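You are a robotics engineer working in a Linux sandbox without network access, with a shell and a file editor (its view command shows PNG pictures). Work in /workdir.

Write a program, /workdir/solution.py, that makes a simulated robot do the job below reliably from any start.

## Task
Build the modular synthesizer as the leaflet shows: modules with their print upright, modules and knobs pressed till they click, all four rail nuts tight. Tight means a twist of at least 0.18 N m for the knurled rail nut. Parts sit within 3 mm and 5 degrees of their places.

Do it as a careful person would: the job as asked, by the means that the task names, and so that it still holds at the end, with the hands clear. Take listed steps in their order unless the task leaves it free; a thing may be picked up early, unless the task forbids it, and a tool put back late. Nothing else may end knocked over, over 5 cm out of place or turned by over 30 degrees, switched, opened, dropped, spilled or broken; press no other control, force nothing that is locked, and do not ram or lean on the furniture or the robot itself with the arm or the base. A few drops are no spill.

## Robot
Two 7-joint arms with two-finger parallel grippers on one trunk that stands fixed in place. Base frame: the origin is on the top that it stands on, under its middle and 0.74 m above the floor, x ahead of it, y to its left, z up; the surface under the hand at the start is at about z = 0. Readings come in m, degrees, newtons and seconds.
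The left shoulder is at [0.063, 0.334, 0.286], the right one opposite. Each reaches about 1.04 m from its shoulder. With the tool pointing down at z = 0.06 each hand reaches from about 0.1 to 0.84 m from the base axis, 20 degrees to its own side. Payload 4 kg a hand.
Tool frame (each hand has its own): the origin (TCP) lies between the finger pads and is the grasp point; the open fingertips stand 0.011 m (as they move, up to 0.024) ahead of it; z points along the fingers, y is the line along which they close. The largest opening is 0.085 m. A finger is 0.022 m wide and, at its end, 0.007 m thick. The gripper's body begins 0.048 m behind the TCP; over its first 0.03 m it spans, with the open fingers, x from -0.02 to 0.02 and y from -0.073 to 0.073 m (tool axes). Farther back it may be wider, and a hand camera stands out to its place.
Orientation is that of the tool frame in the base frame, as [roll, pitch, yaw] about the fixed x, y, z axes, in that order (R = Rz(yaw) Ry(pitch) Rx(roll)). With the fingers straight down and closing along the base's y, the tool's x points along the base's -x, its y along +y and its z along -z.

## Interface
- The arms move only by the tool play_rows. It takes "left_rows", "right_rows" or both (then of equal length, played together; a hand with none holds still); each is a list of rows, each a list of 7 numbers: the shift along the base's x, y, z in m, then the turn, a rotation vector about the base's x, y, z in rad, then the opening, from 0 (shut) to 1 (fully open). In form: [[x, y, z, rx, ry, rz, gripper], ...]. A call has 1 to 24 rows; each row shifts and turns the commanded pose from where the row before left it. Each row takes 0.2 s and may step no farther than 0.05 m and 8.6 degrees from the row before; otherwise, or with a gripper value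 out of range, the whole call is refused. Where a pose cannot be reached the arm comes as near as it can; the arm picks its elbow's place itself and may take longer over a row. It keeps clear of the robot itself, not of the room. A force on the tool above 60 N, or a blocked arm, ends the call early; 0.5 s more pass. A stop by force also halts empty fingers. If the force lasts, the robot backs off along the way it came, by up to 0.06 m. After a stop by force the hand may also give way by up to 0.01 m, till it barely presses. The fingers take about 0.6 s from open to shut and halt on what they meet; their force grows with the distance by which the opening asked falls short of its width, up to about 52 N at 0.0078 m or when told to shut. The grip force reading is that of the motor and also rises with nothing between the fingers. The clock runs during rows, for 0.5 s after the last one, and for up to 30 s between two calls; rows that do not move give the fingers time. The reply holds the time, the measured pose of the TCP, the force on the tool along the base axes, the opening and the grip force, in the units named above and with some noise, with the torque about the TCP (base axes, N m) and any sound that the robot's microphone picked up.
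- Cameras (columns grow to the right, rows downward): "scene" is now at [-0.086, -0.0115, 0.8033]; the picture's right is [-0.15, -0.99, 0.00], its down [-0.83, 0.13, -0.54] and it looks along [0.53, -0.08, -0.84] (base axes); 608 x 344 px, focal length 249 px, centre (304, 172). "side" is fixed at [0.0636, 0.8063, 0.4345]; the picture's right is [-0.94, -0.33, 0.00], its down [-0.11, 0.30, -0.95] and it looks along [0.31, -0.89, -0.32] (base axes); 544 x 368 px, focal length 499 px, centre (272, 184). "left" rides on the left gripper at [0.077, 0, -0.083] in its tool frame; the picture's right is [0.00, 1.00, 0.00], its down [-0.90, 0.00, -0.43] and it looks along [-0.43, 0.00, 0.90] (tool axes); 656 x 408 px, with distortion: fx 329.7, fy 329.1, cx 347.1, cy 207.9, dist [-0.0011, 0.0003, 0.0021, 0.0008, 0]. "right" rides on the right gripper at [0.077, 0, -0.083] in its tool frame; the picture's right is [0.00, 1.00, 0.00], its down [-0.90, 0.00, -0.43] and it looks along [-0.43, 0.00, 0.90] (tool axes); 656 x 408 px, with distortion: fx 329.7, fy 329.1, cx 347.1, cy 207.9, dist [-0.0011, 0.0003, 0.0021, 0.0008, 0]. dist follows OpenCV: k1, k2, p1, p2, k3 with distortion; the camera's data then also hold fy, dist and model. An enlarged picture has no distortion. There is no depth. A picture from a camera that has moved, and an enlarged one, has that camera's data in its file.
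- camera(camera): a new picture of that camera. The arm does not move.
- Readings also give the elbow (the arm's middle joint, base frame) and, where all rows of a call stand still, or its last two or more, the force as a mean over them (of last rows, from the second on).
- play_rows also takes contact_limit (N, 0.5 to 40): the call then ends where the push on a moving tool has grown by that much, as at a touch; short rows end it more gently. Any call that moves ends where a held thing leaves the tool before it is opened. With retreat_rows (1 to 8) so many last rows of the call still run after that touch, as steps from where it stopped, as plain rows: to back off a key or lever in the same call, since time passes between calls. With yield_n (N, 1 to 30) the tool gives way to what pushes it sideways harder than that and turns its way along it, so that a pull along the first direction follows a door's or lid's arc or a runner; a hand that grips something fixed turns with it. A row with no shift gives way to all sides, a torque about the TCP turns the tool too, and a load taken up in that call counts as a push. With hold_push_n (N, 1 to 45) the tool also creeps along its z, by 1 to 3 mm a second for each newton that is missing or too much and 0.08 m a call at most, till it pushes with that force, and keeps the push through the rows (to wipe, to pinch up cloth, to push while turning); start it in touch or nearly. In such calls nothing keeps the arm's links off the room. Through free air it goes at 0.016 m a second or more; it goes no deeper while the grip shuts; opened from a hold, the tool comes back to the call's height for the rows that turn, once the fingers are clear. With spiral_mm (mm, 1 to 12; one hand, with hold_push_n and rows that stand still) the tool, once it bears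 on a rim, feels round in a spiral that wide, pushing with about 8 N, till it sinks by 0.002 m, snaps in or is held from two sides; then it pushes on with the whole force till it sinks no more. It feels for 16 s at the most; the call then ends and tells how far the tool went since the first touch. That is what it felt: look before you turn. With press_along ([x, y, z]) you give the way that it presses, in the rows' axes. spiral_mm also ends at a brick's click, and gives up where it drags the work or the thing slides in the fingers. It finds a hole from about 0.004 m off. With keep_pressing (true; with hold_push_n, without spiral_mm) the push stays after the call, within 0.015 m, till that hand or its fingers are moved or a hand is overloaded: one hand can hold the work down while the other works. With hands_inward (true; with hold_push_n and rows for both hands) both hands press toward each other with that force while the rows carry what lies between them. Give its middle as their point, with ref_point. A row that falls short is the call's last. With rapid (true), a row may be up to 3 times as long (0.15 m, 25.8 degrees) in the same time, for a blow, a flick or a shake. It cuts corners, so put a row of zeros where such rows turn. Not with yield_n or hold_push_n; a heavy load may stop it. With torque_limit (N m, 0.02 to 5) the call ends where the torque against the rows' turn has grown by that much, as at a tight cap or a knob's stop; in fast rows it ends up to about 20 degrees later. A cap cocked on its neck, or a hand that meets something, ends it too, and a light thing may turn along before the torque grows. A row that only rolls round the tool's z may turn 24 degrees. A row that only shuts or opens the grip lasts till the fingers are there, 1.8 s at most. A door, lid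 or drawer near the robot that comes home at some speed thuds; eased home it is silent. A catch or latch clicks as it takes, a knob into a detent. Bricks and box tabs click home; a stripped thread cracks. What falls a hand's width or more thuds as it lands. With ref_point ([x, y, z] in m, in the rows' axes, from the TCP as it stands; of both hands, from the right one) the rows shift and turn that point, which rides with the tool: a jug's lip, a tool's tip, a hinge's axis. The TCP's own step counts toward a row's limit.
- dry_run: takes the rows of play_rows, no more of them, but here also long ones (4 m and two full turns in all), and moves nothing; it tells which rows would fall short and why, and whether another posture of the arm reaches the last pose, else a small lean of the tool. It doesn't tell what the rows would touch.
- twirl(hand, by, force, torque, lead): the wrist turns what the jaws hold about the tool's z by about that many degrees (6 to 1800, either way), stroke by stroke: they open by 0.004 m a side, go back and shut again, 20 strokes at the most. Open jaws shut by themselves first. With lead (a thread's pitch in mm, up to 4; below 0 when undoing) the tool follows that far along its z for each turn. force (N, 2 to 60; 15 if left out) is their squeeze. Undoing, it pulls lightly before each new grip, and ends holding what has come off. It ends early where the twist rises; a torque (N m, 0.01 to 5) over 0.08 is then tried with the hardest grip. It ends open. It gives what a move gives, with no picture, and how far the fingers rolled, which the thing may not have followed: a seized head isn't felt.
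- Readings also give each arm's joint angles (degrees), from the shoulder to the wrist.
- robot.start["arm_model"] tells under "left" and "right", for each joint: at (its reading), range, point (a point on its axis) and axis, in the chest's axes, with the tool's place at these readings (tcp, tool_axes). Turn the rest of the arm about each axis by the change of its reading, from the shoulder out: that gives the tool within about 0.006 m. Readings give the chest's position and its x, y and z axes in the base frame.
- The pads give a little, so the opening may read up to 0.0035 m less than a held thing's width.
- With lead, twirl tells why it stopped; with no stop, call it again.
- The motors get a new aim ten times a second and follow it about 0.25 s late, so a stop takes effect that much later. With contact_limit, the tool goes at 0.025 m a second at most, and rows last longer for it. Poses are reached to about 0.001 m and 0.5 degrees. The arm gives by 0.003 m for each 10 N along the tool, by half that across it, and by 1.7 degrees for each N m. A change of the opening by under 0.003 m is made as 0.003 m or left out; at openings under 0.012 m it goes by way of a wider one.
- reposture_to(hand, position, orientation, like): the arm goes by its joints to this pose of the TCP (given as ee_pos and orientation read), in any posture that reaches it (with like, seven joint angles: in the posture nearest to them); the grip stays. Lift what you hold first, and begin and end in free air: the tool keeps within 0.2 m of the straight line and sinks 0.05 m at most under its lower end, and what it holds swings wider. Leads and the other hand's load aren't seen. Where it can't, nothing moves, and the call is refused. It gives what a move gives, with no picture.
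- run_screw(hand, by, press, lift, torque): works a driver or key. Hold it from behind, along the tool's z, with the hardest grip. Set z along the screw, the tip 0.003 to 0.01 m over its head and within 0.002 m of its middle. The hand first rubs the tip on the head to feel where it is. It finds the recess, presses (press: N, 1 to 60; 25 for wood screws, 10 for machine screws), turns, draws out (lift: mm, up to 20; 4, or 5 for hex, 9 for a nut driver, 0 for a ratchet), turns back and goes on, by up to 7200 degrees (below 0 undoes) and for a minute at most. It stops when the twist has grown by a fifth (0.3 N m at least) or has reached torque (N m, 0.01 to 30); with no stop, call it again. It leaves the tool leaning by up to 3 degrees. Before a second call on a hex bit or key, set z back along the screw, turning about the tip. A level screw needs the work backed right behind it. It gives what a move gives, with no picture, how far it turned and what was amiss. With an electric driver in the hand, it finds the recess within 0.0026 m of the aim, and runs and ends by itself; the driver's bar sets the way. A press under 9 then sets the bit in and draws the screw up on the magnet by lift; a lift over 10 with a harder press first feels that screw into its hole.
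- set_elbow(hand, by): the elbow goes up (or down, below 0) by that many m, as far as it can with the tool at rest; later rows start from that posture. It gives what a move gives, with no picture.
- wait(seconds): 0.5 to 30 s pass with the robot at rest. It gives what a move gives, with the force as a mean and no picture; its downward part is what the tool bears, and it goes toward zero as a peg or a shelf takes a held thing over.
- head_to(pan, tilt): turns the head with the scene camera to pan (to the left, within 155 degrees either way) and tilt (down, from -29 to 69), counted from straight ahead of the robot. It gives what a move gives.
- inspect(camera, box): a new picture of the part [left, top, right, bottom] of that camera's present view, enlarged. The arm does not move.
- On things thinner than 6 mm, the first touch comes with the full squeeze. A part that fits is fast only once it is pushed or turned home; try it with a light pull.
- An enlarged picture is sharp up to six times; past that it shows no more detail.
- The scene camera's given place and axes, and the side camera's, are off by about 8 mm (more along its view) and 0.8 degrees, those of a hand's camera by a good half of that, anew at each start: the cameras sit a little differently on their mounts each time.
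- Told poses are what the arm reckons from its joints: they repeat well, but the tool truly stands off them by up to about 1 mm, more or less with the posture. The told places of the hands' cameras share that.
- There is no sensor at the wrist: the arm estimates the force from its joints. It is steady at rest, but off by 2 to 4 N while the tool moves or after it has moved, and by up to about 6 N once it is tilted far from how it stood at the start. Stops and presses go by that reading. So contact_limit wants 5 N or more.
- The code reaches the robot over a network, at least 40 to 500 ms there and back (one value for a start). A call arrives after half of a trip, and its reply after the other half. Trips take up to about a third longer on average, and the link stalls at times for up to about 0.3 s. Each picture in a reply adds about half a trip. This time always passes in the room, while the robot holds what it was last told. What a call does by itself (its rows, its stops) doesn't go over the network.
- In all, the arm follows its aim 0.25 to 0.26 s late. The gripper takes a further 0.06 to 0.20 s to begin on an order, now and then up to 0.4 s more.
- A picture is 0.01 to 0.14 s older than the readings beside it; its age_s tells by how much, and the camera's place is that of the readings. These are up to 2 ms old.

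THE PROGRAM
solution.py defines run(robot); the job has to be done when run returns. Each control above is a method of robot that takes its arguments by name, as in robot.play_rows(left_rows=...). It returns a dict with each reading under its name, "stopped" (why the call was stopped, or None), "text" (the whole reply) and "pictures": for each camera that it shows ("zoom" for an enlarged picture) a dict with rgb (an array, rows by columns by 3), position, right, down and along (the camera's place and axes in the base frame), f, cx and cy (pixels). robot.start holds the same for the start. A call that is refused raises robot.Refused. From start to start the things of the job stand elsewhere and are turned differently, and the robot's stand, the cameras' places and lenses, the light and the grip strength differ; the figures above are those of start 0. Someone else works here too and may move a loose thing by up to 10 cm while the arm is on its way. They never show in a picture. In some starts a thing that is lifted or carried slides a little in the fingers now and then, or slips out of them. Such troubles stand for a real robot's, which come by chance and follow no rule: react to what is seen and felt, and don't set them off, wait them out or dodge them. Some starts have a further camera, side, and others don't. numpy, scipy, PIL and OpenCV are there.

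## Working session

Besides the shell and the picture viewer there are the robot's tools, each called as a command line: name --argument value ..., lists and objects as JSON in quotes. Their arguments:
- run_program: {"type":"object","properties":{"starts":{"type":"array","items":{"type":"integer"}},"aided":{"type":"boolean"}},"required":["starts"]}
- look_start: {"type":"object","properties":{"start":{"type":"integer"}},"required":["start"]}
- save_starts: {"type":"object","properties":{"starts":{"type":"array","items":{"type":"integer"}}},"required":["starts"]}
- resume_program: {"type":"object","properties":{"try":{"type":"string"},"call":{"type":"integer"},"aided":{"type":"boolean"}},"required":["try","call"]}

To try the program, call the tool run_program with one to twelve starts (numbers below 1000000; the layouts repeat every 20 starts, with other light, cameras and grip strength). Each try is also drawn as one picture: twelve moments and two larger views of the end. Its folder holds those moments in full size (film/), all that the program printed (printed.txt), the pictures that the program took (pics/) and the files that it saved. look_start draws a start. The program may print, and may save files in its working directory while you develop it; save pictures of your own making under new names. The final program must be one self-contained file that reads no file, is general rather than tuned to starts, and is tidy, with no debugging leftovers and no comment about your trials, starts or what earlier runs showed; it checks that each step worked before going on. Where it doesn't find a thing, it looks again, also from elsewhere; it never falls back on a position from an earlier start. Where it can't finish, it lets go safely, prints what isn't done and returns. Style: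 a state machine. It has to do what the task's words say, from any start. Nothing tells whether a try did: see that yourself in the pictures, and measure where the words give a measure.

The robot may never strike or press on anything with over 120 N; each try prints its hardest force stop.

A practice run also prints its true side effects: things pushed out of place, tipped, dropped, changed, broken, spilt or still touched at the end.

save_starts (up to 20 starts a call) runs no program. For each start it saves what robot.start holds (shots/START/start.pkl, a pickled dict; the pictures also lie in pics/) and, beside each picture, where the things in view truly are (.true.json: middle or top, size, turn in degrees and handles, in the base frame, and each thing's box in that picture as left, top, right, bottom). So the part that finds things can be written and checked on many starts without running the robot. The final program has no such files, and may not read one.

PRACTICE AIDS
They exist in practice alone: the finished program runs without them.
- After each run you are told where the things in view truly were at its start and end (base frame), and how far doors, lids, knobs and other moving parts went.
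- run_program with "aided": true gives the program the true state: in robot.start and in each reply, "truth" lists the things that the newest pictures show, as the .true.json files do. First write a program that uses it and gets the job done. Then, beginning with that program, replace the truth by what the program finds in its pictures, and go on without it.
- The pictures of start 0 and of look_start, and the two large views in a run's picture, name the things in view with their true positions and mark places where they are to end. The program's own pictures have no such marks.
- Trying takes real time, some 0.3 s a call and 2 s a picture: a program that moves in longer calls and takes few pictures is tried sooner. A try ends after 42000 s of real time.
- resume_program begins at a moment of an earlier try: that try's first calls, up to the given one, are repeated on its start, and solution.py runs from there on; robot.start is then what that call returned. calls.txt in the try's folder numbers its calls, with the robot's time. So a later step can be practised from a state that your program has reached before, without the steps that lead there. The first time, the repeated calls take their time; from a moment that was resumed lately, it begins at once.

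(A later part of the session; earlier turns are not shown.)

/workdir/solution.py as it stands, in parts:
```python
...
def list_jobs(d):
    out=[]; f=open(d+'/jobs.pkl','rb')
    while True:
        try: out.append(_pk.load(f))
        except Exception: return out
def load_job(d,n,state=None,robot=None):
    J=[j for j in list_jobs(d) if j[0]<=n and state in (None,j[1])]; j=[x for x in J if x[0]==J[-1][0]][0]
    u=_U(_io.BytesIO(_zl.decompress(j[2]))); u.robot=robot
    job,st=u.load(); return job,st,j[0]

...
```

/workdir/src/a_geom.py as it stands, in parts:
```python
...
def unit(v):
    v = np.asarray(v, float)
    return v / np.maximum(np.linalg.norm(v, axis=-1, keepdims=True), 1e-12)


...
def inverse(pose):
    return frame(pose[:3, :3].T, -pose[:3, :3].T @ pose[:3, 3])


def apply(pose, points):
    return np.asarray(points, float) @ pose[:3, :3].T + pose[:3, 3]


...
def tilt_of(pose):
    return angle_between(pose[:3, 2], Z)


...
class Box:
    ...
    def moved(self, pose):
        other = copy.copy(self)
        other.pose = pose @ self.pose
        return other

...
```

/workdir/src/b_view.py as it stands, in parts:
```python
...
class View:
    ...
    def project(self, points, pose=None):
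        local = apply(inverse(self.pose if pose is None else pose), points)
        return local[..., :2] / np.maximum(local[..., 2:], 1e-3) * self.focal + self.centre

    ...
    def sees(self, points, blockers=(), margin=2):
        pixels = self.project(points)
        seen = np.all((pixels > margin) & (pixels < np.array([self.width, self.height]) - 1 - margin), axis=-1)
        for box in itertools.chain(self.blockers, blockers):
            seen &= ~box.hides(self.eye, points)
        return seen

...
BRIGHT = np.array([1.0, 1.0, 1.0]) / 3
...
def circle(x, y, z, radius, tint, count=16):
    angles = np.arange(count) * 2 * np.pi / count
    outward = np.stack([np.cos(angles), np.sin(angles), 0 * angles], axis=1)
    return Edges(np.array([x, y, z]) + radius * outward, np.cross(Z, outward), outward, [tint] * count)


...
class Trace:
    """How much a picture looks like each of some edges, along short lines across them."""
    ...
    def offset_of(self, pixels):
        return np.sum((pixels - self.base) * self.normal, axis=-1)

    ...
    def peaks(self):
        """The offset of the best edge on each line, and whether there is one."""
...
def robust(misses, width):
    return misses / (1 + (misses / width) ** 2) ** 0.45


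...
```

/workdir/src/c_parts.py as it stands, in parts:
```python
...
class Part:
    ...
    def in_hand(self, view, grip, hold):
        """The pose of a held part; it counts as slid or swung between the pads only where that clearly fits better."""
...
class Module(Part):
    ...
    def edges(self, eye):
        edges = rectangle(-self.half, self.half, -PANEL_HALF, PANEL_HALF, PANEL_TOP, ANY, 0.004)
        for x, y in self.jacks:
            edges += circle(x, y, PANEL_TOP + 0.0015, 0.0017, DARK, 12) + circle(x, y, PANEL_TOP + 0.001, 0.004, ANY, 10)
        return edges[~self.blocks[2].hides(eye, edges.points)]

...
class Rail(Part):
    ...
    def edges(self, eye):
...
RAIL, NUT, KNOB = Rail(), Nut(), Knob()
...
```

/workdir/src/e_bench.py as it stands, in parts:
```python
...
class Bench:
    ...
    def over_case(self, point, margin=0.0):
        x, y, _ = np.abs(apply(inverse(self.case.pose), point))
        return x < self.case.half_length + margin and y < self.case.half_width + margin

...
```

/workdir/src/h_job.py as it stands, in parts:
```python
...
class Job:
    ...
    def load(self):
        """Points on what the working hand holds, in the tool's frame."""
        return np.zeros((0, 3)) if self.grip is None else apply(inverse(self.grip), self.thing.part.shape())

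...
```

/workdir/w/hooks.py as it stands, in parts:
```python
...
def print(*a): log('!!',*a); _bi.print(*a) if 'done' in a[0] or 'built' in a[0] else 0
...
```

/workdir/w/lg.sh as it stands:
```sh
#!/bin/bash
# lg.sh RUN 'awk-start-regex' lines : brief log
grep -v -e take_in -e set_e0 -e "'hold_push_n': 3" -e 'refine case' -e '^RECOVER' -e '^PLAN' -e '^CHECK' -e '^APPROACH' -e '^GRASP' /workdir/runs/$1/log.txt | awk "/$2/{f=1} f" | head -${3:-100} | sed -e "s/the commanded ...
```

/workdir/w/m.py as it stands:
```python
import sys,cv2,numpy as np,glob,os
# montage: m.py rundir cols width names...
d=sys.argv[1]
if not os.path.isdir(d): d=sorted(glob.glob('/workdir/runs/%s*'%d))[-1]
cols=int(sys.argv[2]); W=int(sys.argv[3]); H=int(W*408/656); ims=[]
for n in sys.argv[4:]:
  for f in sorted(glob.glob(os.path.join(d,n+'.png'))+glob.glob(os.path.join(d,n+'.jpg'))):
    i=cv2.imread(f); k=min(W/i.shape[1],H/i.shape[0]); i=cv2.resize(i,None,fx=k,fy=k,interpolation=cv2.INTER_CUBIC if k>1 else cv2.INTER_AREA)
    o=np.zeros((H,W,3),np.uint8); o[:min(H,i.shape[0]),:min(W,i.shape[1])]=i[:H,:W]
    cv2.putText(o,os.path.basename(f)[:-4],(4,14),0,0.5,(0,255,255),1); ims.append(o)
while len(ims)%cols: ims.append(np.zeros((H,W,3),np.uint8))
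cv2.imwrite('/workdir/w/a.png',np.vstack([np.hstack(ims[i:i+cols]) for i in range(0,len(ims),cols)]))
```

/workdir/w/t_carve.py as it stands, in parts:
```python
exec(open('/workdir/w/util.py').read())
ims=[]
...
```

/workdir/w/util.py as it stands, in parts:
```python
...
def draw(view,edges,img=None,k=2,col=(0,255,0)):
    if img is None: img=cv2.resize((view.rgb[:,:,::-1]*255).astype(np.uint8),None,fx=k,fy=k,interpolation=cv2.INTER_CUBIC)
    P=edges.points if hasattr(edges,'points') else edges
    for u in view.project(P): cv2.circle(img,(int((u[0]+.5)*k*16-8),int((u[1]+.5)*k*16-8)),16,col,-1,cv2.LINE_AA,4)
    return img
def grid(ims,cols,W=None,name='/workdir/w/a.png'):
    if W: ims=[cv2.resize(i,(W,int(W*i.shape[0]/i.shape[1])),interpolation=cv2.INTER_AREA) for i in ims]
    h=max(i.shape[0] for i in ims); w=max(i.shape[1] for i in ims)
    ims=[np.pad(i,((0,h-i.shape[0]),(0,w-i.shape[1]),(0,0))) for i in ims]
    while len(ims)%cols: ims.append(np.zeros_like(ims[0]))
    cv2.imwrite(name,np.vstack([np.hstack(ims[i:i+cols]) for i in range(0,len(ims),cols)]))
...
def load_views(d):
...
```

```bash
cd /workdir && for s in 0 22 33; do echo "=== $s"; w/lg.sh 016_start$s 'FIND.*clamp rail' 44 170 | grep -v -e CHOOSE -e RELEASE -e 'grasp right' -e 'grasp left'; done
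```

```text
=== 0
FIND [252 t405] clamp rail [473.1 -150.5 22.0]
    measure v[257] clamp rail [475.0 -143.3 12.3] yaw 89.58 tilt 5.58 share 0.68 
    refine v261 moved [3.3 -5.9 0.0] yaw -0.27 share 0.58 
   [264 t425.2] r play_8 {lim: 10} p[477.7 -220.2 46.0] o[179.7, -5.5, -90.6] F[-0.2, 0.3, 0.5] w0.0264  
   [265 t426.5] r play_3 {} p[477.9 -220.0 46.5] o[179.7, -5.5, -90.7] F[-0.5, -0.4, 1.4] w0.0  3 (right hand): the held thing left the tool 
!! grasp: the fingers did not close on the clamp rail
FIND [271 t434] clamp rail [478.3 -148.1 23.2]
    measure v[275] clamp rail [477.2 -138.5 21.2] yaw 88.53 tilt 1.83 share 0.44 
FIND [275 t439] clamp rail [523.9 -149.3 22.0]
    measure v[279] clamp rail [525.3 -155.8 12.5] yaw 90.75 tilt 5.52 share 0.68 
    refine v284 moved [0.4 6.1 0.0] yaw 0.26 share 0.68 
   [286 t457.1] r play_8 {lim: 10} p[524.2 -78.8 45.6] o[179.9, -5.4, 90.9] F[-0.5, 0.7, 0.4] w0.0264  
   [287 t458.4] r play_3 {} p[524.1 -79.0 46.5] o[179.8, -5.3, 91.0] F[-1.0, -1.5, 2.2] w0.0  3 (right hand): the held thing left the tool 
!! grasp: the fingers did not close on the clamp rail
FIND [294 t467] clamp rail [525.7 -150.8 23.4]
    measure v[298] clamp rail [523.6 -150.6 19.7] yaw 91.39 tilt 4.15 share 0.79 
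    refine v303 moved [-0.6 1.1 0.0] yaw -0.02 share 0.87 
   [308 t490.3] r play_8 {lim: 10} p[524.7 -224.9 40.5] o[180.0, 4.5, -88.6] F[-0.6, -1.0, -0.1] w0.0259  
ALIGN [310 t494] 
    in_hand v315 [-0.0 0.6 0.0][ 0.   -0.    0.12] share 0.67 
    in_hand v320 [0.7 0.1 -0.6][ 0.01 -7.36  0.08] share 0.61 
STAGE [321 t506] 
    in_hand v322 [0.0 0.0 0.0][-0.   -0.    0.07] share 0.60 
    in_hand v325 [1.6 -0.4 4.4][-0.    7.65 -0.02] share 0.68 
   [326 t515.5] r play_7 {lim: 6} p[442.1 120.8 71.3] o[178.9, -7.7, 92.1] F[-0.7, -0.7, -1.3] w0.0147  
FIND [328 t518] clamp rail [444.9 52.8 42.0]
    measure v[333] clamp rail [446.0 47.0 14.4] yaw -87.66 tilt 8.18 share 0.85 
    refine v337 moved [-0.3 7.8 -0.0] yaw 0.16 share 0.61 
   [343 t542.0] r play_8 {lim: 10} p[442.2 123.8 50.6] o[178.9, -8.1, 92.5] F[-0.3, -0.8, -0.1] w0.0256  
!! grasp: the fingers did not close on the clamp rail
FIND [350 t551] clamp rail [445.6 53.2 25.3]
    measure v[354] clamp rail [444.9 63.1 24.9] yaw -87.90 tilt 1.18 share 0.74 
    refine v360 moved [0.1 0.1 -0.0] yaw -0.08 share 0.41 
   [366 t578.5] l play_8 {lim: 10} p[441.1 137.2 50.2] o[179.0, 0.7, 92.3] F[0.5, 1.9, -1.3] w0.0259  
!! grasp: the fingers did not close on the clamp rail
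=== 22
FIND [258 t407] clamp rail [472.7 -151.6 22.0]
    measure v[262] clamp rail [474.0 -160.0 14.5] yaw 89.05 tilt 8.40 share 0.60 
    refine v267 moved [1.0 7.9 0.0] yaw 0.71 share 0.56 
   [269 t426.4] r play_8 {lim: 10} p[475.3 -82.5 51.2] o[-179.9, -8.3, 89.6] F[0.3, 0.6, -0.8] w0.026  
!! grasp: the fingers did not close on the clamp rail
FIND [277 t436] clamp rail [474.9 -153.7 25.4]
    measure v[281] clamp rail [474.7 -147.6 26.0] yaw 89.26 tilt 3.62 share 0.74 
    refine v285 moved [0.4 -2.5 -0.0] yaw -0.21 share 0.62 
   [290 t458.2] r play_8 {lim: 10} p[472.9 -225.4 48.0] o[-180.0, 3.7, -91.0] F[0.2, 0.7, -0.3] w0.0269  
!! grasp: the fingers did not close on the clamp rail
FIND [298 t468] clamp rail [475.1 -150.8 36.9]
    measure v[302] clamp rail [475.0 -153.4 21.7] yaw 89.37 tilt 6.51 share 0.66 
    refine v308 moved [-0.4 1.5 -0.0] yaw 0.38 share 0.50 
   [314 t495.0] l play_8 {lim: 10} p[474.7 -81.4 55.9] o[179.7, -6.4, 89.8] F[-1.3, -0.1, 0.6] w0.026  
!! grasp: the fingers did not close on the clamp rail
FIND [321 t504] clamp rail [474.6 -153.1 32.6]
    measure v[325] clamp rail [475.0 -149.4 19.4] yaw 89.35 tilt 2.75 share 0.80 
    refine v330 moved [0.3 -0.2 -0.0] yaw -0.07 share 0.84 
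   [336 t529.0] l play_8 {lim: 10} p[473.7 -224.9 42.0] o[-179.7, 3.1, -90.8] F[-0.9, 0.0, 0.2] w0.0255  
ALIGN [338 t532] 
    in_hand v342 [0.4 0.0 4.6][ 0.    1.29 -0.08] share 0.80 
    in_hand v346 [0.0 -0.0 0.0][-0.    0.   -0.06] share 0.86 
SEAT [347 t543] lower rail offsets [-0.4 0.5 -0.1 1.3 0.5 -1.8]
   [356 t558.2] l play_11 {lim: 6} p[289.6 -76.1 88.9] o[179.9, 2.2, 89.7] F[0.0, 2.5, 2.1] w0.0147  
   [357 t559.8] l play_5 {push: 7} p[289.7 -76.2 88.6] o[179.9, 1.9, 89.7] F[-0.8, 3.4, 4.1] w0.0147  
    shows_fitted v362 lower rail False [0.1 -0.1 2.3][ 0.02 -0.3  -0.07] share 0.99 
!! check: the lower rail does not show in its place
FIND [367 t570] clamp rail [289.2 -149.8 68.2]
    measure v[373] clamp rail [289.5 -149.9 57.5] yaw -90.12 tilt 0.00 share 0.98 
FIND [373 t583] clamp rail [525.9 -191.1 22.0]
    measure v[380] clamp rail [524.8 -143.5 18.4] yaw 90.50 tilt 6.99 share 0.63 
    refine v385 moved [-0.4 -5.7 0.0] yaw 0.57 share 0.64 
   [387 t609.8] r play_8 {lim: 10} p[525.4 -219.5 53.2] o[179.9, -6.9, -88.9] F[-0.5, -0.5, -0.4] w0.0265  
=== 33
FIND [258 t402] clamp rail [470.9 -256.4 22.0]
    measure v[264] clamp rail [472.0 -265.1 14.0] yaw 88.47 tilt 6.67 share 0.68 
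    refine v268 moved [0.7 5.9 -0.0] yaw 0.41 share 0.65 
   [274 t427.4] r play_8 {lim: 10} p[473.7 -188.3 48.5] o[-179.8, -6.4, 88.6] F[0.3, -0.5, 1.8] w0.0269  
!! grasp: the fingers did not close on the clamp rail
FIND [282 t437] clamp rail [472.6 -260.4 24.9]
    measure v[286] clamp rail [472.5 -266.3 25.0] yaw 88.52 tilt 1.32 share 0.79 
    refine v290 moved [0.4 0.8 -0.0] yaw 0.04 share 0.60 
   [296 t459.6] r play_8 {lim: 10} p[470.9 -340.3 50.2] o[180.0, 1.3, -91.4] F[1.0, -1.5, 3.2] w0.0269  
!! grasp: the fingers did not close on the clamp rail
FIND [304 t469] clamp rail [473.0 -265.8 36.0]
    measure v[308] clamp rail [472.4 -266.2 25.2] yaw 88.53 tilt 1.37 share 0.78 
    refine v314 moved [0.4 3.1 -0.0] yaw -0.04 share 0.41 
   [320 t496.4] l play_8 {lim: 10} p[474.8 -189.5 53.1] o[-179.9, -1.4, 88.3] F[-0.2, 1.7, -0.7] w0.0262  
!! grasp: the fingers did not close on the clamp rail
FIND [328 t508] clamp rail [472.8 -263.3 36.2]
    measure v[334] clamp rail [473.1 -253.2 15.3] yaw 88.41 tilt 5.23 share 0.66 
    refine v339 moved [-0.5 -4.5 0.0] yaw 0.34 share 0.69 
   [345 t536.7] r play_8 {lim: 10} p[470.5 -329.0 48.0] o[179.8, -5.4, -91.0] F[0.6, -1.0, 0.3] w0.0269  
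!! grasp: the fingers did not close on the clamp rail
FIND [353 t546] clamp rail [521.4 -259.0 22.0]
    measure v[357] clamp rail [523.0 -266.1 13.6] yaw 90.13 tilt 6.59 share 0.66 
    refine v362 moved [-0.1 1.6 -0.0] yaw 0.11 share 0.61 
   [368 t569.9] r play_8 {lim: 10} p[522.3 -194.4 47.8] o[180.0, -6.7, 90.2] F[0.9, -1.0, 1.4] w0.0259  
!! grasp: the fingers did not close on the clamp rail
FIND [376 t579] clamp rail [522.9 -265.7 24.5]
    measure v[380] clamp rail [523.0 -266.9 13.4] yaw 90.13 tilt 7.59 share 0.65 
    refine v385 moved [-0.1 2.3 -0.0] yaw 0.19 share 0.56 
   [387 t597.0] r play_8 {lim: 10} p[522.4 -194.8 49.2] o[179.9, -7.6, 90.2] F[1.1, -1.0, 1.8] w0.0259  
!! grasp: the fingers did not close on the clamp rail
FIND [394 t605] clamp rail [522.9 -266.0 24.3]
    measure v[398] clamp rail [522.9 -267.0 13.5] yaw 90.17 tilt 7.69 share 0.66 
```

```bash
cd /workdir && for s in 0 22 28 33; do echo "=== $s"; grep -h -B8 'left the tool' runs/016_start$s/log.txt | grep -v -e take_in -e set_e | cut -c1-200 | grep -v '^!!' | head -12 | tail -9; grep in_hand runs/016_start$s/log.txt | awk '{gsub(/[\[\]]/," "); if (($3^2+$5^2)>1.0) print}' ; done; python - <<'E'
import pickle
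s=pickle.load(open('/workdir/shots/0/start.pkl','rb'))
for h in ('left','right'): print({k:v for k,v in s['arm_model'][h].items() if k in('range','at')})
E
```

```text
=== 0
APPROACH [257 t412 real 684] 
    refine v261 moved [3.3 -5.9 0.0] yaw -0.27 share 0.58 
GRASP [261 t419 real 696] 
   [264 t425.2] r play_8 {'contact_limit': 10} p[477.7 -220.2 46.0] o[179.7, -5.5, -90.6] F[-0.2, 0.3, 0.5] w0.0264  
   [265 t426.5] r play_3 {} p[477.9 -220.0 46.5] o[179.7, -5.5, -90.7] F[-0.5, -0.4, 1.4] w0.0 stopped in row 3 (right hand): the held thing left the tool 
--
    measure v[279] clamp rail [525.3 -155.8 12.5] yaw 90.75 tilt 5.52 share 0.68 
PLAN [279 t443 real 742] 
    grasp right cost 0.9 direct True lean 6 yaw -89 
    in_hand v325  1.6 -0.4 4.4  -0.    7.65 -0.02  share 0.68 
    in_hand v453  -3.4 -0.2 5.0  -0.   11.84 -0.02  share 0.61 
    in_hand v459  -1.5 -0.1 -0.0  -0.   -2.18 -0.03  share 0.73 
    in_hand v758  -0.8 0.1 -1.3  -0.   -7.2   0.02  share 0.65 
    in_hand v786  0.2 0.3 3.0  0.   4.94 0.04  share 1.00 
    in_hand v1004  0.3 -0.1 2.8   0.   -0.67  0.01  share 0.79 
=== 22
    measure v[474] clamp rail [410.8 -154.9 58.7] yaw -90.16 tilt 4.43 share 0.73 
PLAN [474 t724 real 1274] 
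    grasp left cost 0.8 direct True lean 4 yaw 270 
APPROACH [474 t724 real 1274] 
    refine v478 moved [0.1 4.6 -0.0] yaw 0.32 share 0.73 
GRASP [478 t732 real 1282] 
   [480 t736.0] l play_8 {'contact_limit': 10} p[411.1 -78.6 90.3] o[180.0, -4.5, 90.3] F[-0.3, -0.5, -0.5] w0.0255  
   [481 t737.4] l play_3 {} p[411.4 -79.2 93.0] o[180.0, -4.5, 90.3] F[-1.9, -0.2, 0.5] w0.0 stopped in row 2 (left hand): the held thing left the tool 
    in_hand v342  0.4 0.0 4.6   0.    1.29 -0.08  share 0.80 
    in_hand v441  4.3 -0.2 3.8  -1.000e-02  1.616e+01 -5.000e-02  share 0.51 
    in_hand v445  -2.6 0.1 0.8   0.01 -5.6  -0.06  share 0.59 
    in_hand v449  -1.1 0.1 -3.7  -0.   -4.15 -0.1   share 0.72 
=== 28
    grasp right cost 4.9 direct True lean 5 yaw -90 
APPROACH [578 t871 real 1477] 
    refine v582 moved [-0.1 5.9 -0.0] yaw -0.13 share 0.70 
GRASP [582 t879 real 1483] 
   [588 t889.1] r play_8 {'contact_limit': 10} p[429.1 111.0 44.1] o[180.0, -5.2, 90.3] F[0.0, -0.6, 1.1] w0.0264  
ALIGN [590 t892 real 1500] 
    in_hand v593 [0.5 -0.0 5.6][-0.   -2.89  0.04] share 0.72 
    refine case v594 [299.2 -0.4 10.9] yaw -90.15 tilt 0.16 moved [0.6 -0.3 -0.3] yaw -0.04 share 0.86 doubt 0.19 
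   [596 t897.3] r play_6 {} p[359.7 74.0 127.7] o[-179.7, 0.0, 89.8] F[-1.5, -0.3, -1.5] w0.0 stopped in row 1 (right hand): the held thing left the tool 
    in_hand v309  0.2 -0.2 5.2  -0.   -3.8  -0.02  share 0.75 
    in_hand v351  0.1 -0.1 4.4   0.   -4.95  0.01  share 0.83 
    in_hand v503  -0.4 0.2 -3.4  -0.   -3.18 -0.    share 0.80 
    in_hand v593  0.5 -0.0 5.6  -0.   -2.89  0.04  share 0.72 
    in_hand v621  0.0 -0.1 3.9  -0.   -5.33  0.04  share 0.78 
    in_hand v1005  1.6 -0.3 -2.1  -0.   0.7 -0.   share 0.95 
    in_hand v1197  2.2 -0.2 -2.3  -0.    1.73  0.    share 0.80 
    in_hand v1228  -4.1 -0.1 5.4   0.    2.11 -0.    share 0.84 
    in_hand v1395  -2.7 0.1 4.1   0.    2.79 -0.    share 0.90 
=== 33
APPROACH [1272 t1910 real 2842] 
    refine v1277 moved [0.2 6.4 0.0] yaw -0.16 share 0.70 
GRASP [1277 t1920 real 2852] 
   [1283 t1929.9] r play_8 {'contact_limit': 10} p[477.7 -158.1 46.4] o[-179.9, -6.0, 89.3] F[0.3, -0.6, 1.7] w0.0259  
   [1284 t1931.1] r play_3 {} p[477.8 -158.1 46.9] o[-179.9, -6.0, 89.3] F[-0.4, -1.3, 2.8] w0.0 stopped in row 2 (right hand): the held thing left the tool 
--
PLAN [1359 t2042 real 3002] 
    grasp right cost 5.2 direct True lean -1 yaw 89 
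APPROACH [1359 t2042 real 3002] 
    in_hand v242  1.5 -0.2 -0.9  -0.   -5.06  0.    share 0.51 
    in_hand v409  0.6 -0.0 4.7  -0.    7.26 -0.16  share 1.00 
    in_hand v462  3.0 0.0 -1.1    0.   -17.25  -0.02  share 0.57 
    in_hand v466  -4.1 0.2 -3.6  -0.   15.36  0.06  share 0.68 
    in_hand v497  1.1 0.1 0.5   0.    3.12 -0.06  share 0.80 
    in_hand v561  0.3 -0.0 3.2  -0.    5.44 -0.    share 1.00 
    in_hand v674  0.6 0.1 -1.8   0.    2.43 -0.    share 0.80 
    in_hand v1002  -0.0 -0.0 4.6   0.    6.62 -0.02  share 1.00 
    in_hand v1154  0.5 -0.0 4.2  -0.    6.66  0.09  share 1.00 
{'at': [35.45, 32.23, -12.68, 51.16, 6.79, 97.19, 134.63], 'range': [[-175.0, 175.0], [-126.0, 126.0], [-175.0, 175.0], [2.0, 145.0], [-175.0, 175.0], [-117.0, 117.0], [-175.0, 175.0]]}
{'at': [-19.73, 20.85, 21.52, 88.33, -7.83, 72.29, -137.49], 'range': [[-175.0, 175.0], [-126.0, 126.0], [-175.0, 175.0], [2.0, 145.0], [-175.0, 175.0], [-117.0, 117.0], [-175.0, 175.0]]}
```

```bash
cd /workdir && python w/m.py 016_start28 4 330 v1181 v1185 v1210 v1214 v1228 v1258 v1262 v1270 v1278 v1347 v1354 v1358 v1371 v1389 v1395 v1408; grep take_in runs/016_start28/log.txt | tail -22 | cut -c1-150
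```

```text
    take_in v1266 ou0.2(593,449) ra0.6(173,590) cl0.1(428,86) kn1.0(431,-377) kn2.0(363,136) 
    take_in v1269 ou0.2(593,449) ra0.6(173,590) cl0.1(428,86) kn1.0(431,-377) kn2.0(363,136) 
    take_in v1274 ou0.2(593,449) ra0.6(173,590) cl0.1(428,86) kn1.0(431,-377) kn2.0(369,144) 
    take_in v1277 ou0.2(593,449) ra0.6(173,590) cl0.1(428,86) kn1.0(431,-377) kn2.0(369,144) 
    take_in v1282 ou0.2(593,449) ra0.6(173,590) cl0.1(428,86) kn1.0(431,-377) kn2.0(369,146) 
    take_in v1285 ou0.2(593,449) ra0.6(173,590) cl0.1(428,86) kn1.0(431,-377) kn2.0(369,146) 
    take_in v1290 ou0.2(593,449) ra0.6(173,590) cl0.1(428,86) kn1.0(431,-377) kn2.0(366,138) 
    take_in v1301 ou0.2(593,449) ra0.6(173,590) cl0.1(428,86) kn0.6(431,-377) kn0.5(404,-437) 
    take_in v1306 ou0.2(593,449) ra0.6(173,590) cl0.1(428,86) kn0.3(431,-377) kn0.5(405,-438) 
    take_in v1315 ou0.2(593,449) ra0.6(173,590) cl0.1(428,86) kn0.3(431,-377) kn0.5(404,-431) 
    take_in v1324 ou0.2(593,449) ra0.6(173,590) cl0.1(428,86) kn0.2(431,-377) 
    take_in v1328 ou0.2(593,449) ra0.6(173,590) cl0.1(428,86) kn0.1(431,-377) 
    take_in v1333 ou0.2(593,449) ra0.6(173,590) cl0.1(428,86) 
    take_in v1337 ou0.2(593,449) ra0.6(173,590) cl0.1(428,86) kn0.3(339,-141) 
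    take_in v1341 ou0.2(593,449) ra0.6(173,590) cl0.1(428,86) kn0.3(339,-141) 
    take_in v1346 ou0.2(593,449) ra0.6(173,590) cl0.1(428,86) kn0.2(339,-141) 
    take_in v1350 ou0.2(593,449) ra0.6(173,590) cl0.1(428,86) kn0.3(254,-148) 
    take_in v1353 ou0.2(593,449) ra0.6(173,590) cl0.1(428,86) kn0.3(254,-148) 
    take_in v1357 ou0.2(593,449) ra0.6(173,590) cl0.1(428,86) kn0.2(254,-148) 
    take_in v1366 ou0.2(593,449) ra0.6(173,590) cl0.1(428,86) kn0.5(403,-436) 
    take_in v1370 ou0.2(593,449) ra0.6(173,590) cl0.1(428,86) kn0.5(403,-436) 
    take_in v1407 ou0.2(593,449) ra0.6(173,590) cl0.1(428,86) kn1.0(391,-366) 
```

View /workdir/w/a.png

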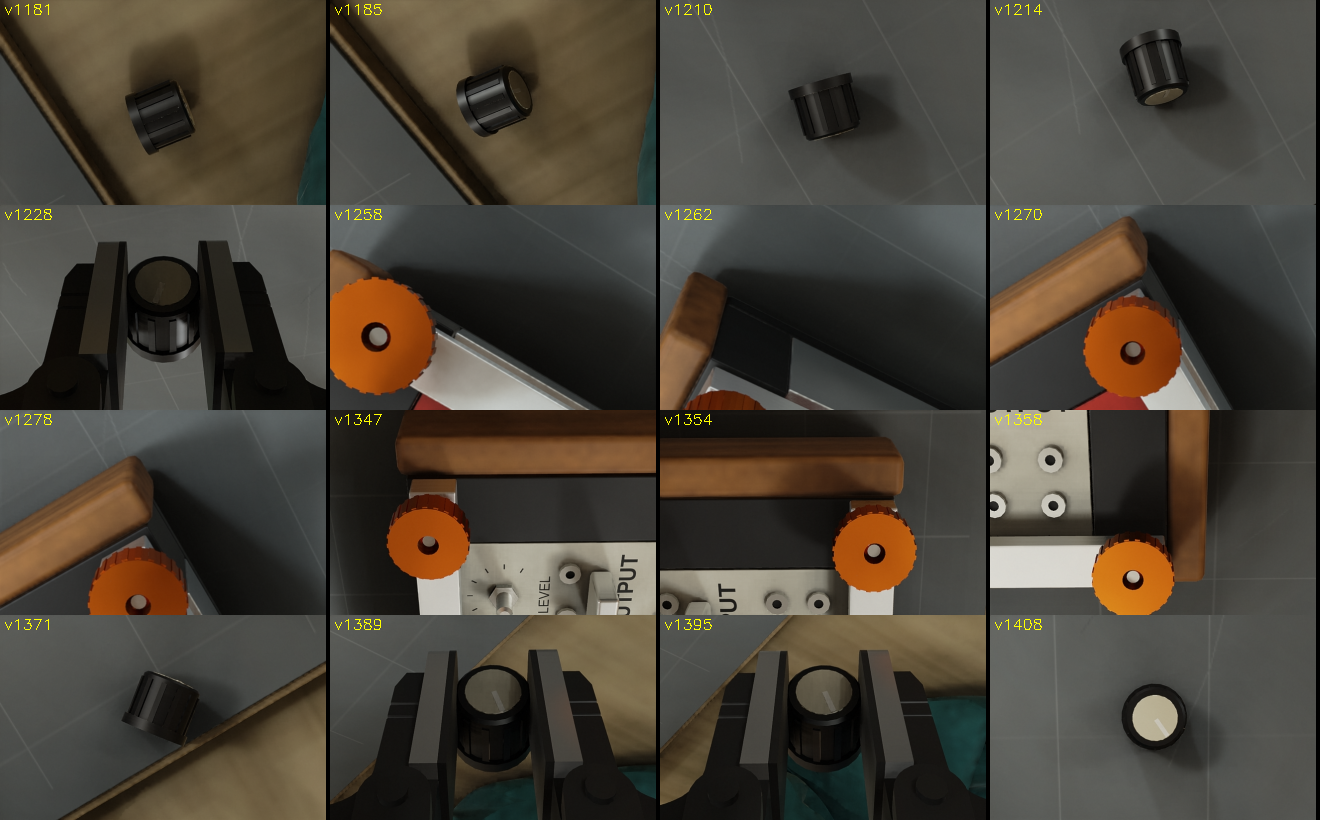

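```bash
cd /workdir && cat > w/t.py <<'E'
exec(open('w/util.py').read())
ims=[]
for d,ns in (('runs/016_start28',(1005,1197,1228,1389)),('runs/016_start0',(786,1004))):
  V=load_views(d)
  for n in ns:
    job,st,k=load_job(d,n-1,None)
    J=[j for j in list_jobs(d) if j[0]<n and j[1] in('STAGE','ALIGN')][-1]
    job,st,k=load_job(d,J[0],J[1])
    v=V[n]; part=job.thing.part
    pose=v.tool@inverse(job.grip)
    def E(p):
        e=part.edges(apply(inverse(p),v.eye)).moved(p); return e[v.sees(e.points)]
    im=draw(v,E(pose),k=2)
    f=part.in_hand(v,job.grip,job.hold)
    im=draw(v,E(f.pose),im,k=2,col=(0,0,255))
    u=np.int32(v.project(apply(pose,part.middle))*2); r=300
    ims.append(np.pad(im,((r,r),(r,r),(0,0)))[u[1]:u[1]+2*r,u[0]:u[0]+2*r]); print(n,part.name,f.share)
grid([np.uint8(255*(i/255)**.6) for i in ims],3,440)
E
python w/t.py
```

```text
1005 knob 0.9473684210526315
1197 knob 0.8043478260869565
1228 knob 0.835820895522388
1389 knob 0.6567164179104478
786 clamp rail 1.0
1004 clamp rail 0.7878787878787878
```

View /workdir/w/a.png

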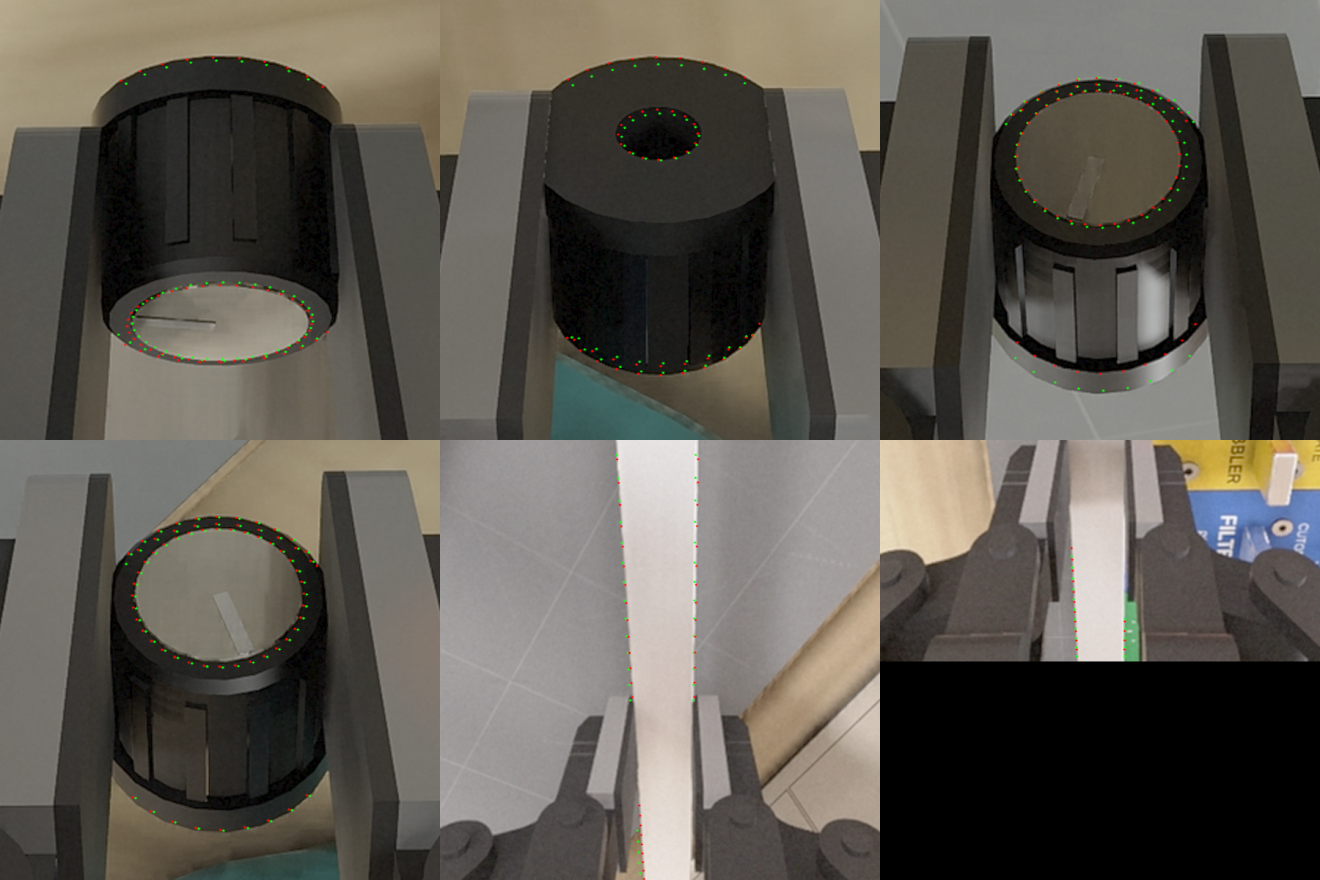

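```bash
cd /workdir && cat > w/t.py <<'E'
exec(open('w/util.py').read())
data=[]
for d in ('runs/016_start28','runs/016_start0'):
  V=load_views(d); J=list_jobs(d)
  for i,j in enumerate(J):
    if j[1] not in('PLAN','GRASP','SEAT','STAGE'): continue
    job,st,k=load_job(d,j[0],j[1])
    if job.thing.part is not KNOB: continue
    if j[1] in('PLAN','GRASP'):
        n=max(m for m in V if m<=j[0]); pose=job.thing.pose
        if pose[2,3]>.025 or job.thing.failures or job.bench.over_case(pose[:3,3],.02): continue
    elif j[1]=='SEAT':
        n=max(m for m in V if m<=j[0] and V[m].tag=='sight_load'); pose=V[n].tool@inverse(job.grip)
    else:
        if job.misfits: continue
        n=min(m for m in V if m>j[0]); pose=V[n].tool@inverse(job.grip)
    data.append((j[1],V[n],pose))
print(len(data),collections.Counter((k,tilt_of(p)>20) for k,v,p in data))
pickle.dump([(k,v.__dict__|dict(blockers=[]),p) for k,v,p in data],open('w/knobs.pkl','wb'))
# per view circle radii
def ring(v,pose,z,r,tint,sel=None):
    def model(eye,r): 
        e=circle(0,0,z,r,tint,48)
        if sel: e=e[sel(e,eye)]
        return e
    eye=apply(inverse(pose),v.eye); e=model(eye,r); keep=v.sees(apply(pose,e.points),margin=5)
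    if keep.sum()<8: return None
    t=Trace(v,e[keep],pose,.0009); off,found=t.peaks()
    def res(x): return np.concatenate([robust((t.offset_of(v.project(apply(pose,model(eye,r+x[2]*1e-3).points[keep]+[x[0]*1e-3,x[1]*1e-3,0])))-off)[found],1.5),x[:2]*.3])
    R=least_squares(res,[0,0,0.]); return np.round([R.x[0],R.x[1],r*1000+R.x[2],np.median(abs(R.fun))],2)
for k,v,p in data:
    eye=apply(inverse(p),v.eye)
    if unit(eye-.017*Z)[2]>.5: print(k,v.n,'tilt %.0f dist %.3f'%(tilt_of(p),np.linalg.norm(eye)),ring(v,p,.017,.0068,BRIGHT))
E
python w/t.py | head -70
```

```text
74 Counter({('PLAN', False): 24, ('GRASP', False): 20, ('SEAT', False): 15, ('STAGE', False): 6, ('PLAN', True): 3, ('GRASP', True): 3, ('STAGE', True): 3})
PLAN 816 tilt 0 dist 0.225 [-0.04  0.01  6.91  0.14]
GRASP 823 tilt 0 dist 0.164 [-0.01  0.04  6.93  0.13]
SEAT 834 tilt 0 dist 0.138 [-0.09 -0.04  6.77  0.15]
PLAN 852 tilt 0 dist 0.225 [ 0.02 -0.01  6.91  0.13]
GRASP 860 tilt 0 dist 0.164 [0.04 0.05 6.97 0.15]
SEAT 871 tilt 0 dist 0.137 [-0.    0.09  6.77  0.13]
PLAN 889 tilt 0 dist 0.226 [-0.02 -0.02  6.91  0.09]
GRASP 894 tilt 0 dist 0.153 [-0.03 -0.03  6.81  0.18]
STAGE 903 tilt 0 dist 0.131 [0.08 0.47 6.8  0.17]
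PLAN 914 tilt 0 dist 0.228 [ 0.01 -0.    6.9   0.13]
GRASP 923 tilt 0 dist 0.164 [-0.05 -0.03  6.91  0.18]
SEAT 935 tilt 0 dist 0.138 [ 0.03 -0.07  6.88  0.43]
PLAN 953 tilt 0 dist 0.226 [-0.04 -0.01  6.9   0.1 ]
GRASP 958 tilt 0 dist 0.157 [-0.04 -0.02  6.92  0.16]
SEAT 971 tilt 0 dist 0.132 [ 0.05 -0.01  6.84  0.46]
PLAN 991 tilt 0 dist 0.227 [-0.02 -0.01  6.9   0.14]
GRASP 996 tilt 0 dist 0.149 [-0.02  0.03  6.92  0.27]
PLAN 1016 tilt 0 dist 0.229 [0.04 0.03 6.9  0.15]
GRASP 1023 tilt 0 dist 0.163 [0.   0.03 6.95 0.19]
SEAT 1033 tilt 0 dist 0.138 [-0.04  0.04  6.78  0.19]
PLAN 1053 tilt 0 dist 0.226 [-0.02  0.03  6.9   0.13]
GRASP 1057 tilt 0 dist 0.161 [-0.04  0.04  6.86  0.28]
STAGE 1066 tilt 0 dist 0.133 [-0.21 -0.37  6.81  0.47]
PLAN 1077 tilt 0 dist 0.228 [-0.02  0.02  6.92  0.12]
GRASP 1084 tilt 0 dist 0.164 [-0.03 -0.05  6.97  0.17]
SEAT 1097 tilt 0 dist 0.138 [ 0.   -0.04  6.93  0.39]
PLAN 1114 tilt 0 dist 0.225 [-0.    0.01  6.9   0.14]
GRASP 1118 tilt 0 dist 0.165 [0.   0.05 6.89 0.17]
STAGE 1127 tilt 0 dist 0.135 [-0.34 -0.09  6.85  0.35]
PLAN 1142 tilt 0 dist 0.227 [0.02 0.01 6.93 0.12]
GRASP 1151 tilt 0 dist 0.165 [ 0.   -0.05  6.89  0.27]
SEAT 1163 tilt 0 dist 0.138 [-0.01 -0.05  6.92  0.48]
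GRASP 1220 tilt 89 dist 0.154 [-0.05  0.17  6.75  0.16]
STAGE 1228 tilt 89 dist 0.134 [-0.23  0.06  6.64  0.18]
GRASP 1380 tilt 89 dist 0.152 [0.01 0.14 6.81 0.2 ]
STAGE 1389 tilt 89 dist 0.135 [-0.23  0.37  6.72  0.19]
SEAT 1424 tilt 0 dist 0.132 [0.03 0.   6.88 0.38]
PLAN 1206 tilt 0 dist 0.225 [-0.02  0.01  6.94  0.09]
GRASP 1212 tilt 0 dist 0.162 [ 0.03 -0.02  6.9   0.19]
SEAT 1223 tilt 0 dist 0.137 [ 0.08 -0.08  6.79  0.24]
PLAN 1240 tilt 0 dist 0.226 [-0.01 -0.02  6.95  0.13]
GRASP 1244 tilt 0 dist 0.162 [-0.02  0.    6.93  0.21]
SEAT 1257 tilt 0 dist 0.137 [-0.13  0.12  6.77  0.38]
PLAN 1275 tilt 0 dist 0.226 [0.02 0.03 6.94 0.14]
GRASP 1279 tilt 0 dist 0.163 [-0.03  0.02  6.86  0.22]
SEAT 1291 tilt 0 dist 0.137 [-0.04 -0.06  6.81  0.38]
PLAN 1309 tilt 0 dist 0.236 [ 0.06 -0.    6.96  0.12]
PLAN 1344 tilt 0 dist 0.225 [-0.02  0.01  6.94  0.12]
GRASP 1348 tilt 0 dist 0.163 [0.   0.04 6.93 0.2 ]
SEAT 1361 tilt 0 dist 0.137 [0.02 0.05 6.75 0.39]
PLAN 1379 tilt 0 dist 0.225 [ 0.   -0.01  6.94  0.13]
GRASP 1384 tilt 0 dist 0.153 [ 0.01 -0.08  6.97  0.35]
PLAN 1400 tilt 0 dist 0.228 [-0.04  0.04  6.94  0.11]
GRASP 1404 tilt 0 dist 0.163 [0.05 0.03 6.84 0.19]
SEAT 1415 tilt 0 dist 0.136 [0.04 0.01 6.84 0.4 ]
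PLAN 1434 tilt 0 dist 0.236 [-0.07 -0.01  6.97  0.1 ]
GRASP 1438 tilt 0 dist 0.172 [-0.   -0.01  6.9   0.18]
STAGE 1447 tilt 0 dist 0.143 [-0.45  0.08  6.83  0.25]
PLAN 1460 tilt 0 dist 0.229 [-0.   -0.01  6.94  0.12]
GRASP 1465 tilt 0 dist 0.163 [0.02 0.02 6.9  0.17]
SEAT 1476 tilt 0 dist 0.136 [-0.01  0.03  6.82  0.44]
PLAN 1493 tilt 0 dist 0.225 [0.01 0.   6.93 0.08]
GRASP 1497 tilt 0 dist 0.162 [ 0.   -0.02  6.93  0.21]
SEAT 1509 tilt 0 dist 0.138 [ 0.03 -0.1   6.85  0.41]
PLAN 1604 tilt 0 dist 0.237 [ 0.02 -0.    6.94  0.13]
PLAN 1693 tilt 0 dist 0.238 [0.05 0.01 6.96 0.12]
PLAN 1777 tilt 0 dist 0.237 [ 0.02 -0.03  6.94  0.15]
```

```bash
cd /workdir && grep -B7 -A16 'wobbler module is not' runs/016_start28/log.txt | cut -c1-230 | grep -v set_e; grep -B3 -A6 'output module does not' runs/016_start22/log.txt | cut -c1-200; w/lg.sh 016_start0 'FIND.*knob' 400 130 | grep -v -e 'play_' -e CHOOSE -e RELEASE -e in_hand -e ALIGN -e PRESS -e refine -e None | head -75
```

```text
FIND [136 t228 real 349] wobbler module [349.6 298.7 38.8]
    take_in v140 en0.9(509,-258) ou0.8(270,228) cl0.5(474,0) cl0.9(423,2) ra0.9(435,-246) kn1.1(271,-258) kn1.1(287,-211) fi0.9(436,417) ou0.6(593,449) kn0.4(195,303) ra0.9(426,-315) ra0.9(462,-428) ra0.9(388,-373) kn0.9(192,-381)
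    measure v[141] wobbler module [349.2 299.8 11.0] yaw 60.33 tilt 0.00 share 0.83 
PLAN [141 t233 real 358] 
    grasp left cost 0.1 direct True lean -0 yaw 60 
APPROACH [141 t233 real 359] 
    refine v145 moved [-1.9 3.3 0.0] yaw -0.37 share 0.14 
!! approach: the wobbler module is not where it was
RECOVER [145 t239 real 366] 
    take_in v150 en0.9(509,-258) ou0.8(270,228) cl0.5(474,0) cl0.9(423,2) ra0.9(435,-246) kn1.1(271,-258) kn1.1(287,-211) fi0.9(436,421) ou0.6(593,449) kn0.2(195,303) ra0.9(426,-315) ra0.9(462,-428) ra0.9(388,-373) kn0.9(192,-381)
CHOOSE [150 t245 real 374] l elbow 0.70 j[ -6  11   0 115  -9  58 132]
FIND [150 t245 real 374] wobbler module [397.8 282.0 39.0]
    take_in v153 en0.9(509,-258) ou0.8(270,228) cl0.5(474,0) cl0.9(423,2) ra0.9(435,-246) kn1.1(271,-258) kn1.1(287,-211) fi0.9(434,418) ou0.4(593,449) kn0.2(195,303) ra0.9(426,-315) ra0.9(462,-428) ra0.9(388,-373) kn0.9(192,-381)
    measure v[154] wobbler module [400.1 282.9 11.0] yaw 59.94 tilt 0.00 share 0.82 
PLAN [154 t249 real 383] 
    grasp left cost 0.4 direct True lean 0 yaw 240 
APPROACH [154 t249 real 383] 
    refine v160 moved [-0.0 -1.5 0.0] yaw -0.20 share 0.68 
GRASP [160 t261 real 395] 
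   [162 t265.5] l play_8 {'contact_limit': 10} p[400.3 281.3 67.6] o[179.9, -0.1, 59.8] F[-0.6, 0.3, -0.1] w0.0216  
ALIGN [164 t269 real 410] 
    in_hand v168 [0.2 0.1 0.0][-0.  0. -0.] share 0.48 
    refine case v169 [299.4 0.3 11.1] yaw -90.12 tilt 0.11 moved [0.3 0.2 -0.0] yaw 0.06 share 0.99 doubt 0.09 
CHECK [244 t394 real 669] 
    refine case v246 [350.1 -150.4 11.4] yaw -90.28 tilt 0.14 moved [0.0 -0.7 0.3] yaw 0.02 share 0.62 doubt 0.14 
    shows_fitted v247 output module False [2.9 1.9 4.2][ 0.18 -2.4  -0.09] share 0.49 
!! check: the output module does not show in its place
RECOVER [247 t396 real 673] 
   [251 t401.0] r set_e0 {'by': 0.2} p[349.8 -226.9 212.2] o[179.9, -9.8, -90.5] F[0.5, -1.2, -2.6] w0.0147  ['right hand out of reach, approached as far as the arm can: row 1', array([  46,   10,   2
    take_in v253 ou0.4(482,195) cl0.9(473,-150) cl0.9(524,-149) kn1.0(336,-426) kn1.0(383,-365) ra0.6(209,436) kn0.9(408,-615) kn0.9(393,-492) kn0.7(202,-562) kn0.9(245,-475) kn0.6(206,-471) cl0.7(608
CHOOSE [253 t403 real 683] r elbow 0.70 j[  46   10   21  115    6   59 -119]
FIND [253 t403 real 683] output module [349.6 -254.6 57.6]
   [256 t407.1] r set_e0 {'by': 0.2} p[349.5 -202.8 236.1] o[180.0, -14.6, -89.8] F[-0.3, -0.7, -1.8] w0.0851  ['right hand out of reach, approached as far as the arm can: row 1', array([  51,   11,  
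FIND [1200 t2539] knob [333.8 -351.4 16.5]
    measure v[1206] knob [335.8 -352.0 11.0] yaw 0.00 tilt 0.00 share 0.88 
    grasp right cost 3.9 direct True lean -0 yaw -47 
SEAT [1224 t2581] lower knob of the oscillator module offsets [-1.6 0.1 -0.2]
    shows_fitted v1235 lower knob of the oscillator module True [-0.2 1.0 1.3][ 0.58 -0.08 -0.  ] share 0.63 
FIND [1235 t2596] knob [400.1 -458.7 16.5]
    measure v[1240] knob [397.9 -458.1 11.0] yaw 0.00 tilt 0.00 share 0.96 
    grasp right cost 0.8 direct True lean -0 yaw 212 
SEAT [1258 t2632] upper knob of the wobbler module offsets [0.8 0.1 -0.2]
    shows_fitted v1268 upper knob of the wobbler module True [-0.0 -0.7 2.2][ 0.01 -0.24 -0.  ] share 0.86 
FIND [1268 t2646] knob [388.6 -504.8 16.5]
    measure v[1275] knob [389.9 -504.1 11.0] yaw -0.00 tilt 0.00 share 0.94 
    grasp right cost 0.8 direct True lean 0 yaw 43 
SEAT [1292 t2689] upper knob of the filter module offsets [0.5 1.1 -0.4]
    shows_fitted v1303 upper knob of the filter module True [-0.1 -0.5 1.5][-0.73 -0.17  0.  ] share 0.67 
FIND [1303 t2705] knob [222.8 -369.1 16.5]
    measure v[1309] knob [220.5 -374.8 0.0] yaw -0.00 tilt 0.00 share 0.90 
!! plan: there is no room to take the knob
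FIND [1313 t2719] knob [220.5 -374.8 8.5]
    measure v[1318] knob [220.4 -374.8 0.0] yaw 0.00 tilt 0.00 share 0.88 
!! plan: there is no room to take the knob
FIND [1322 t2730] knob [220.4 -374.8 8.5]
    measure v[1327] knob [220.3 -375.1 0.0] yaw -0.00 tilt 0.00 share 0.85 
!! plan: there is no room to take the knob
FIND [1331 t2742] knob [220.3 -375.1 8.5]
    measure v[1336] knob [220.1 -374.8 0.0] yaw 0.00 tilt 0.00 share 0.87 
!! plan: there is no room to take the knob
FIND [1340 t2753] knob [376.9 -598.3 16.5]
    measure v[1344] knob [375.6 -595.9 11.0] yaw -0.00 tilt 0.00 share 0.83 
    grasp right cost 0.8 direct True lean -0 yaw 225 
SEAT [1362 t2788] lower knob of the filter module offsets [0.6 -0.4 -0.3]
    shows_fitted v1371 lower knob of the filter module True [-0.0 -0.4 2.3][-0.18 -0.17  0.  ] share 0.86 
FIND [1371 t2800] knob [203.6 -414.5 5.5]
    measure v[1379] knob [203.8 -414.4 0.0] yaw 0.00 tilt 0.00 share 0.79 
    grasp right cost 12.0 direct False lean -24 yaw 158 (3.5s)
STAGE [1388 t2840] 
FIND [1395 t2850] knob [399.8 -370.1 19.6]
    measure v[1400] knob [399.6 -369.8 11.0] yaw -0.00 tilt 0.00 share 0.92 
    grasp right cost 1.0 direct True lean -0 yaw 146 
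SEAT [1416 t2879] upper knob of the envelope module offsets [0.2 0.5 -0.4]
    shows_fitted v1428 upper knob of the envelope module True [0.0 0.1 2.1][-0.54  0.22  0.01] share 0.76 
FIND [1428 t2896] knob [219.9 -532.2 16.5]
    measure v[1434] knob [219.7 -537.2 0.0] yaw 0.00 tilt 0.00 share 0.89 
    grasp right cost 24.7 direct False lean 36 yaw 194 
STAGE [1446 t2929] 
FIND [1454 t2941] knob [339.0 -510.7 20.0]
    measure v[1460] knob [338.8 -510.5 11.0] yaw -0.00 tilt 0.00 share 0.70 
    grasp right cost 1.3 direct True lean -0 yaw 110 
SEAT [1477 t2974] lower knob of the envelope module offsets [1.2 -1.5 -1.3]
    shows_fitted v1488 lower knob of the envelope module True [0.2 0.9 1.2][0.44 0.38 0.  ] share 0.73 
FIND [1488 t2990] knob [332.3 -592.5 16.5]
    measure v[1493] knob [331.8 -591.2 11.0] yaw -0.00 tilt 0.00 share 0.73 
    grasp right cost 0.9 direct True lean 0 yaw 269 
SEAT [1510 t3027] upper knob of the output module offsets [-1.1 -0.6 -0.3]
    shows_fitted v1521 upper knob of the output module True [-0.1 -0.5 0.2][-0.83  0.58  0.  ] share 0.86 
FIND [1521 t3043] knob [392.6 -13.3 63.5]
    measure v[1527] knob [389.8 -6.0 66.8] yaw -179.83 tilt 87.90 share 0.34 
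    measure v[1527, 1531] knob [389.6 -13.2 52.8] yaw 0.62 tilt 88.22 share 0.51 
!! plan: there is no room to take the knob
FIND [1536 t3063] knob [389.5 -4.7 53.1]
    measure v[1541] knob [386.9 -14.1 49.4] yaw -86.78 tilt 63.47 share 0.40 
    measure v[1541, 1545] knob [380.3 -11.5 67.6] yaw -95.20 tilt 90.83 share 0.22 
FIND [1545 t3072] knob [308.9 -12.4 63.5]
    measure v[1550] knob [311.4 -6.0 67.1] yaw -179.67 tilt 84.67 share 0.34 
    measure v[1550, 1554] knob [316.1 -11.5 67.6] yaw 92.21 tilt 62.53 share 0.30 
FIND [1554 t3083] knob [308.9 -12.4 63.5]
    measure v[1559] knob [314.8 -21.2 67.0] yaw 7.80 tilt 92.62 share 0.37 
    measure v[1559, 1563] knob [307.6 -4.6 54.3] yaw 165.04 tilt 110.70 share 0.57 
!! plan: there is no room to take the knob
FIND [1568 t3102] knob [305.6 -12.2 51.3]
    measure v[1573] knob [307.6 -4.7 54.6] yaw 167.36 tilt 103.75 share 0.55 
    measure v[1573, 1577] knob [307.9 -16.5 55.3] yaw 10.54 tilt 98.39 share 0.55 
!! plan: there is no room to take the knob
FIND [1582 t3120] knob [306.4 -8.2 54.1]
    measure v[1586] knob [308.4 -12.6 55.1] yaw 89.81 tilt 132.02 share 0.47 
```

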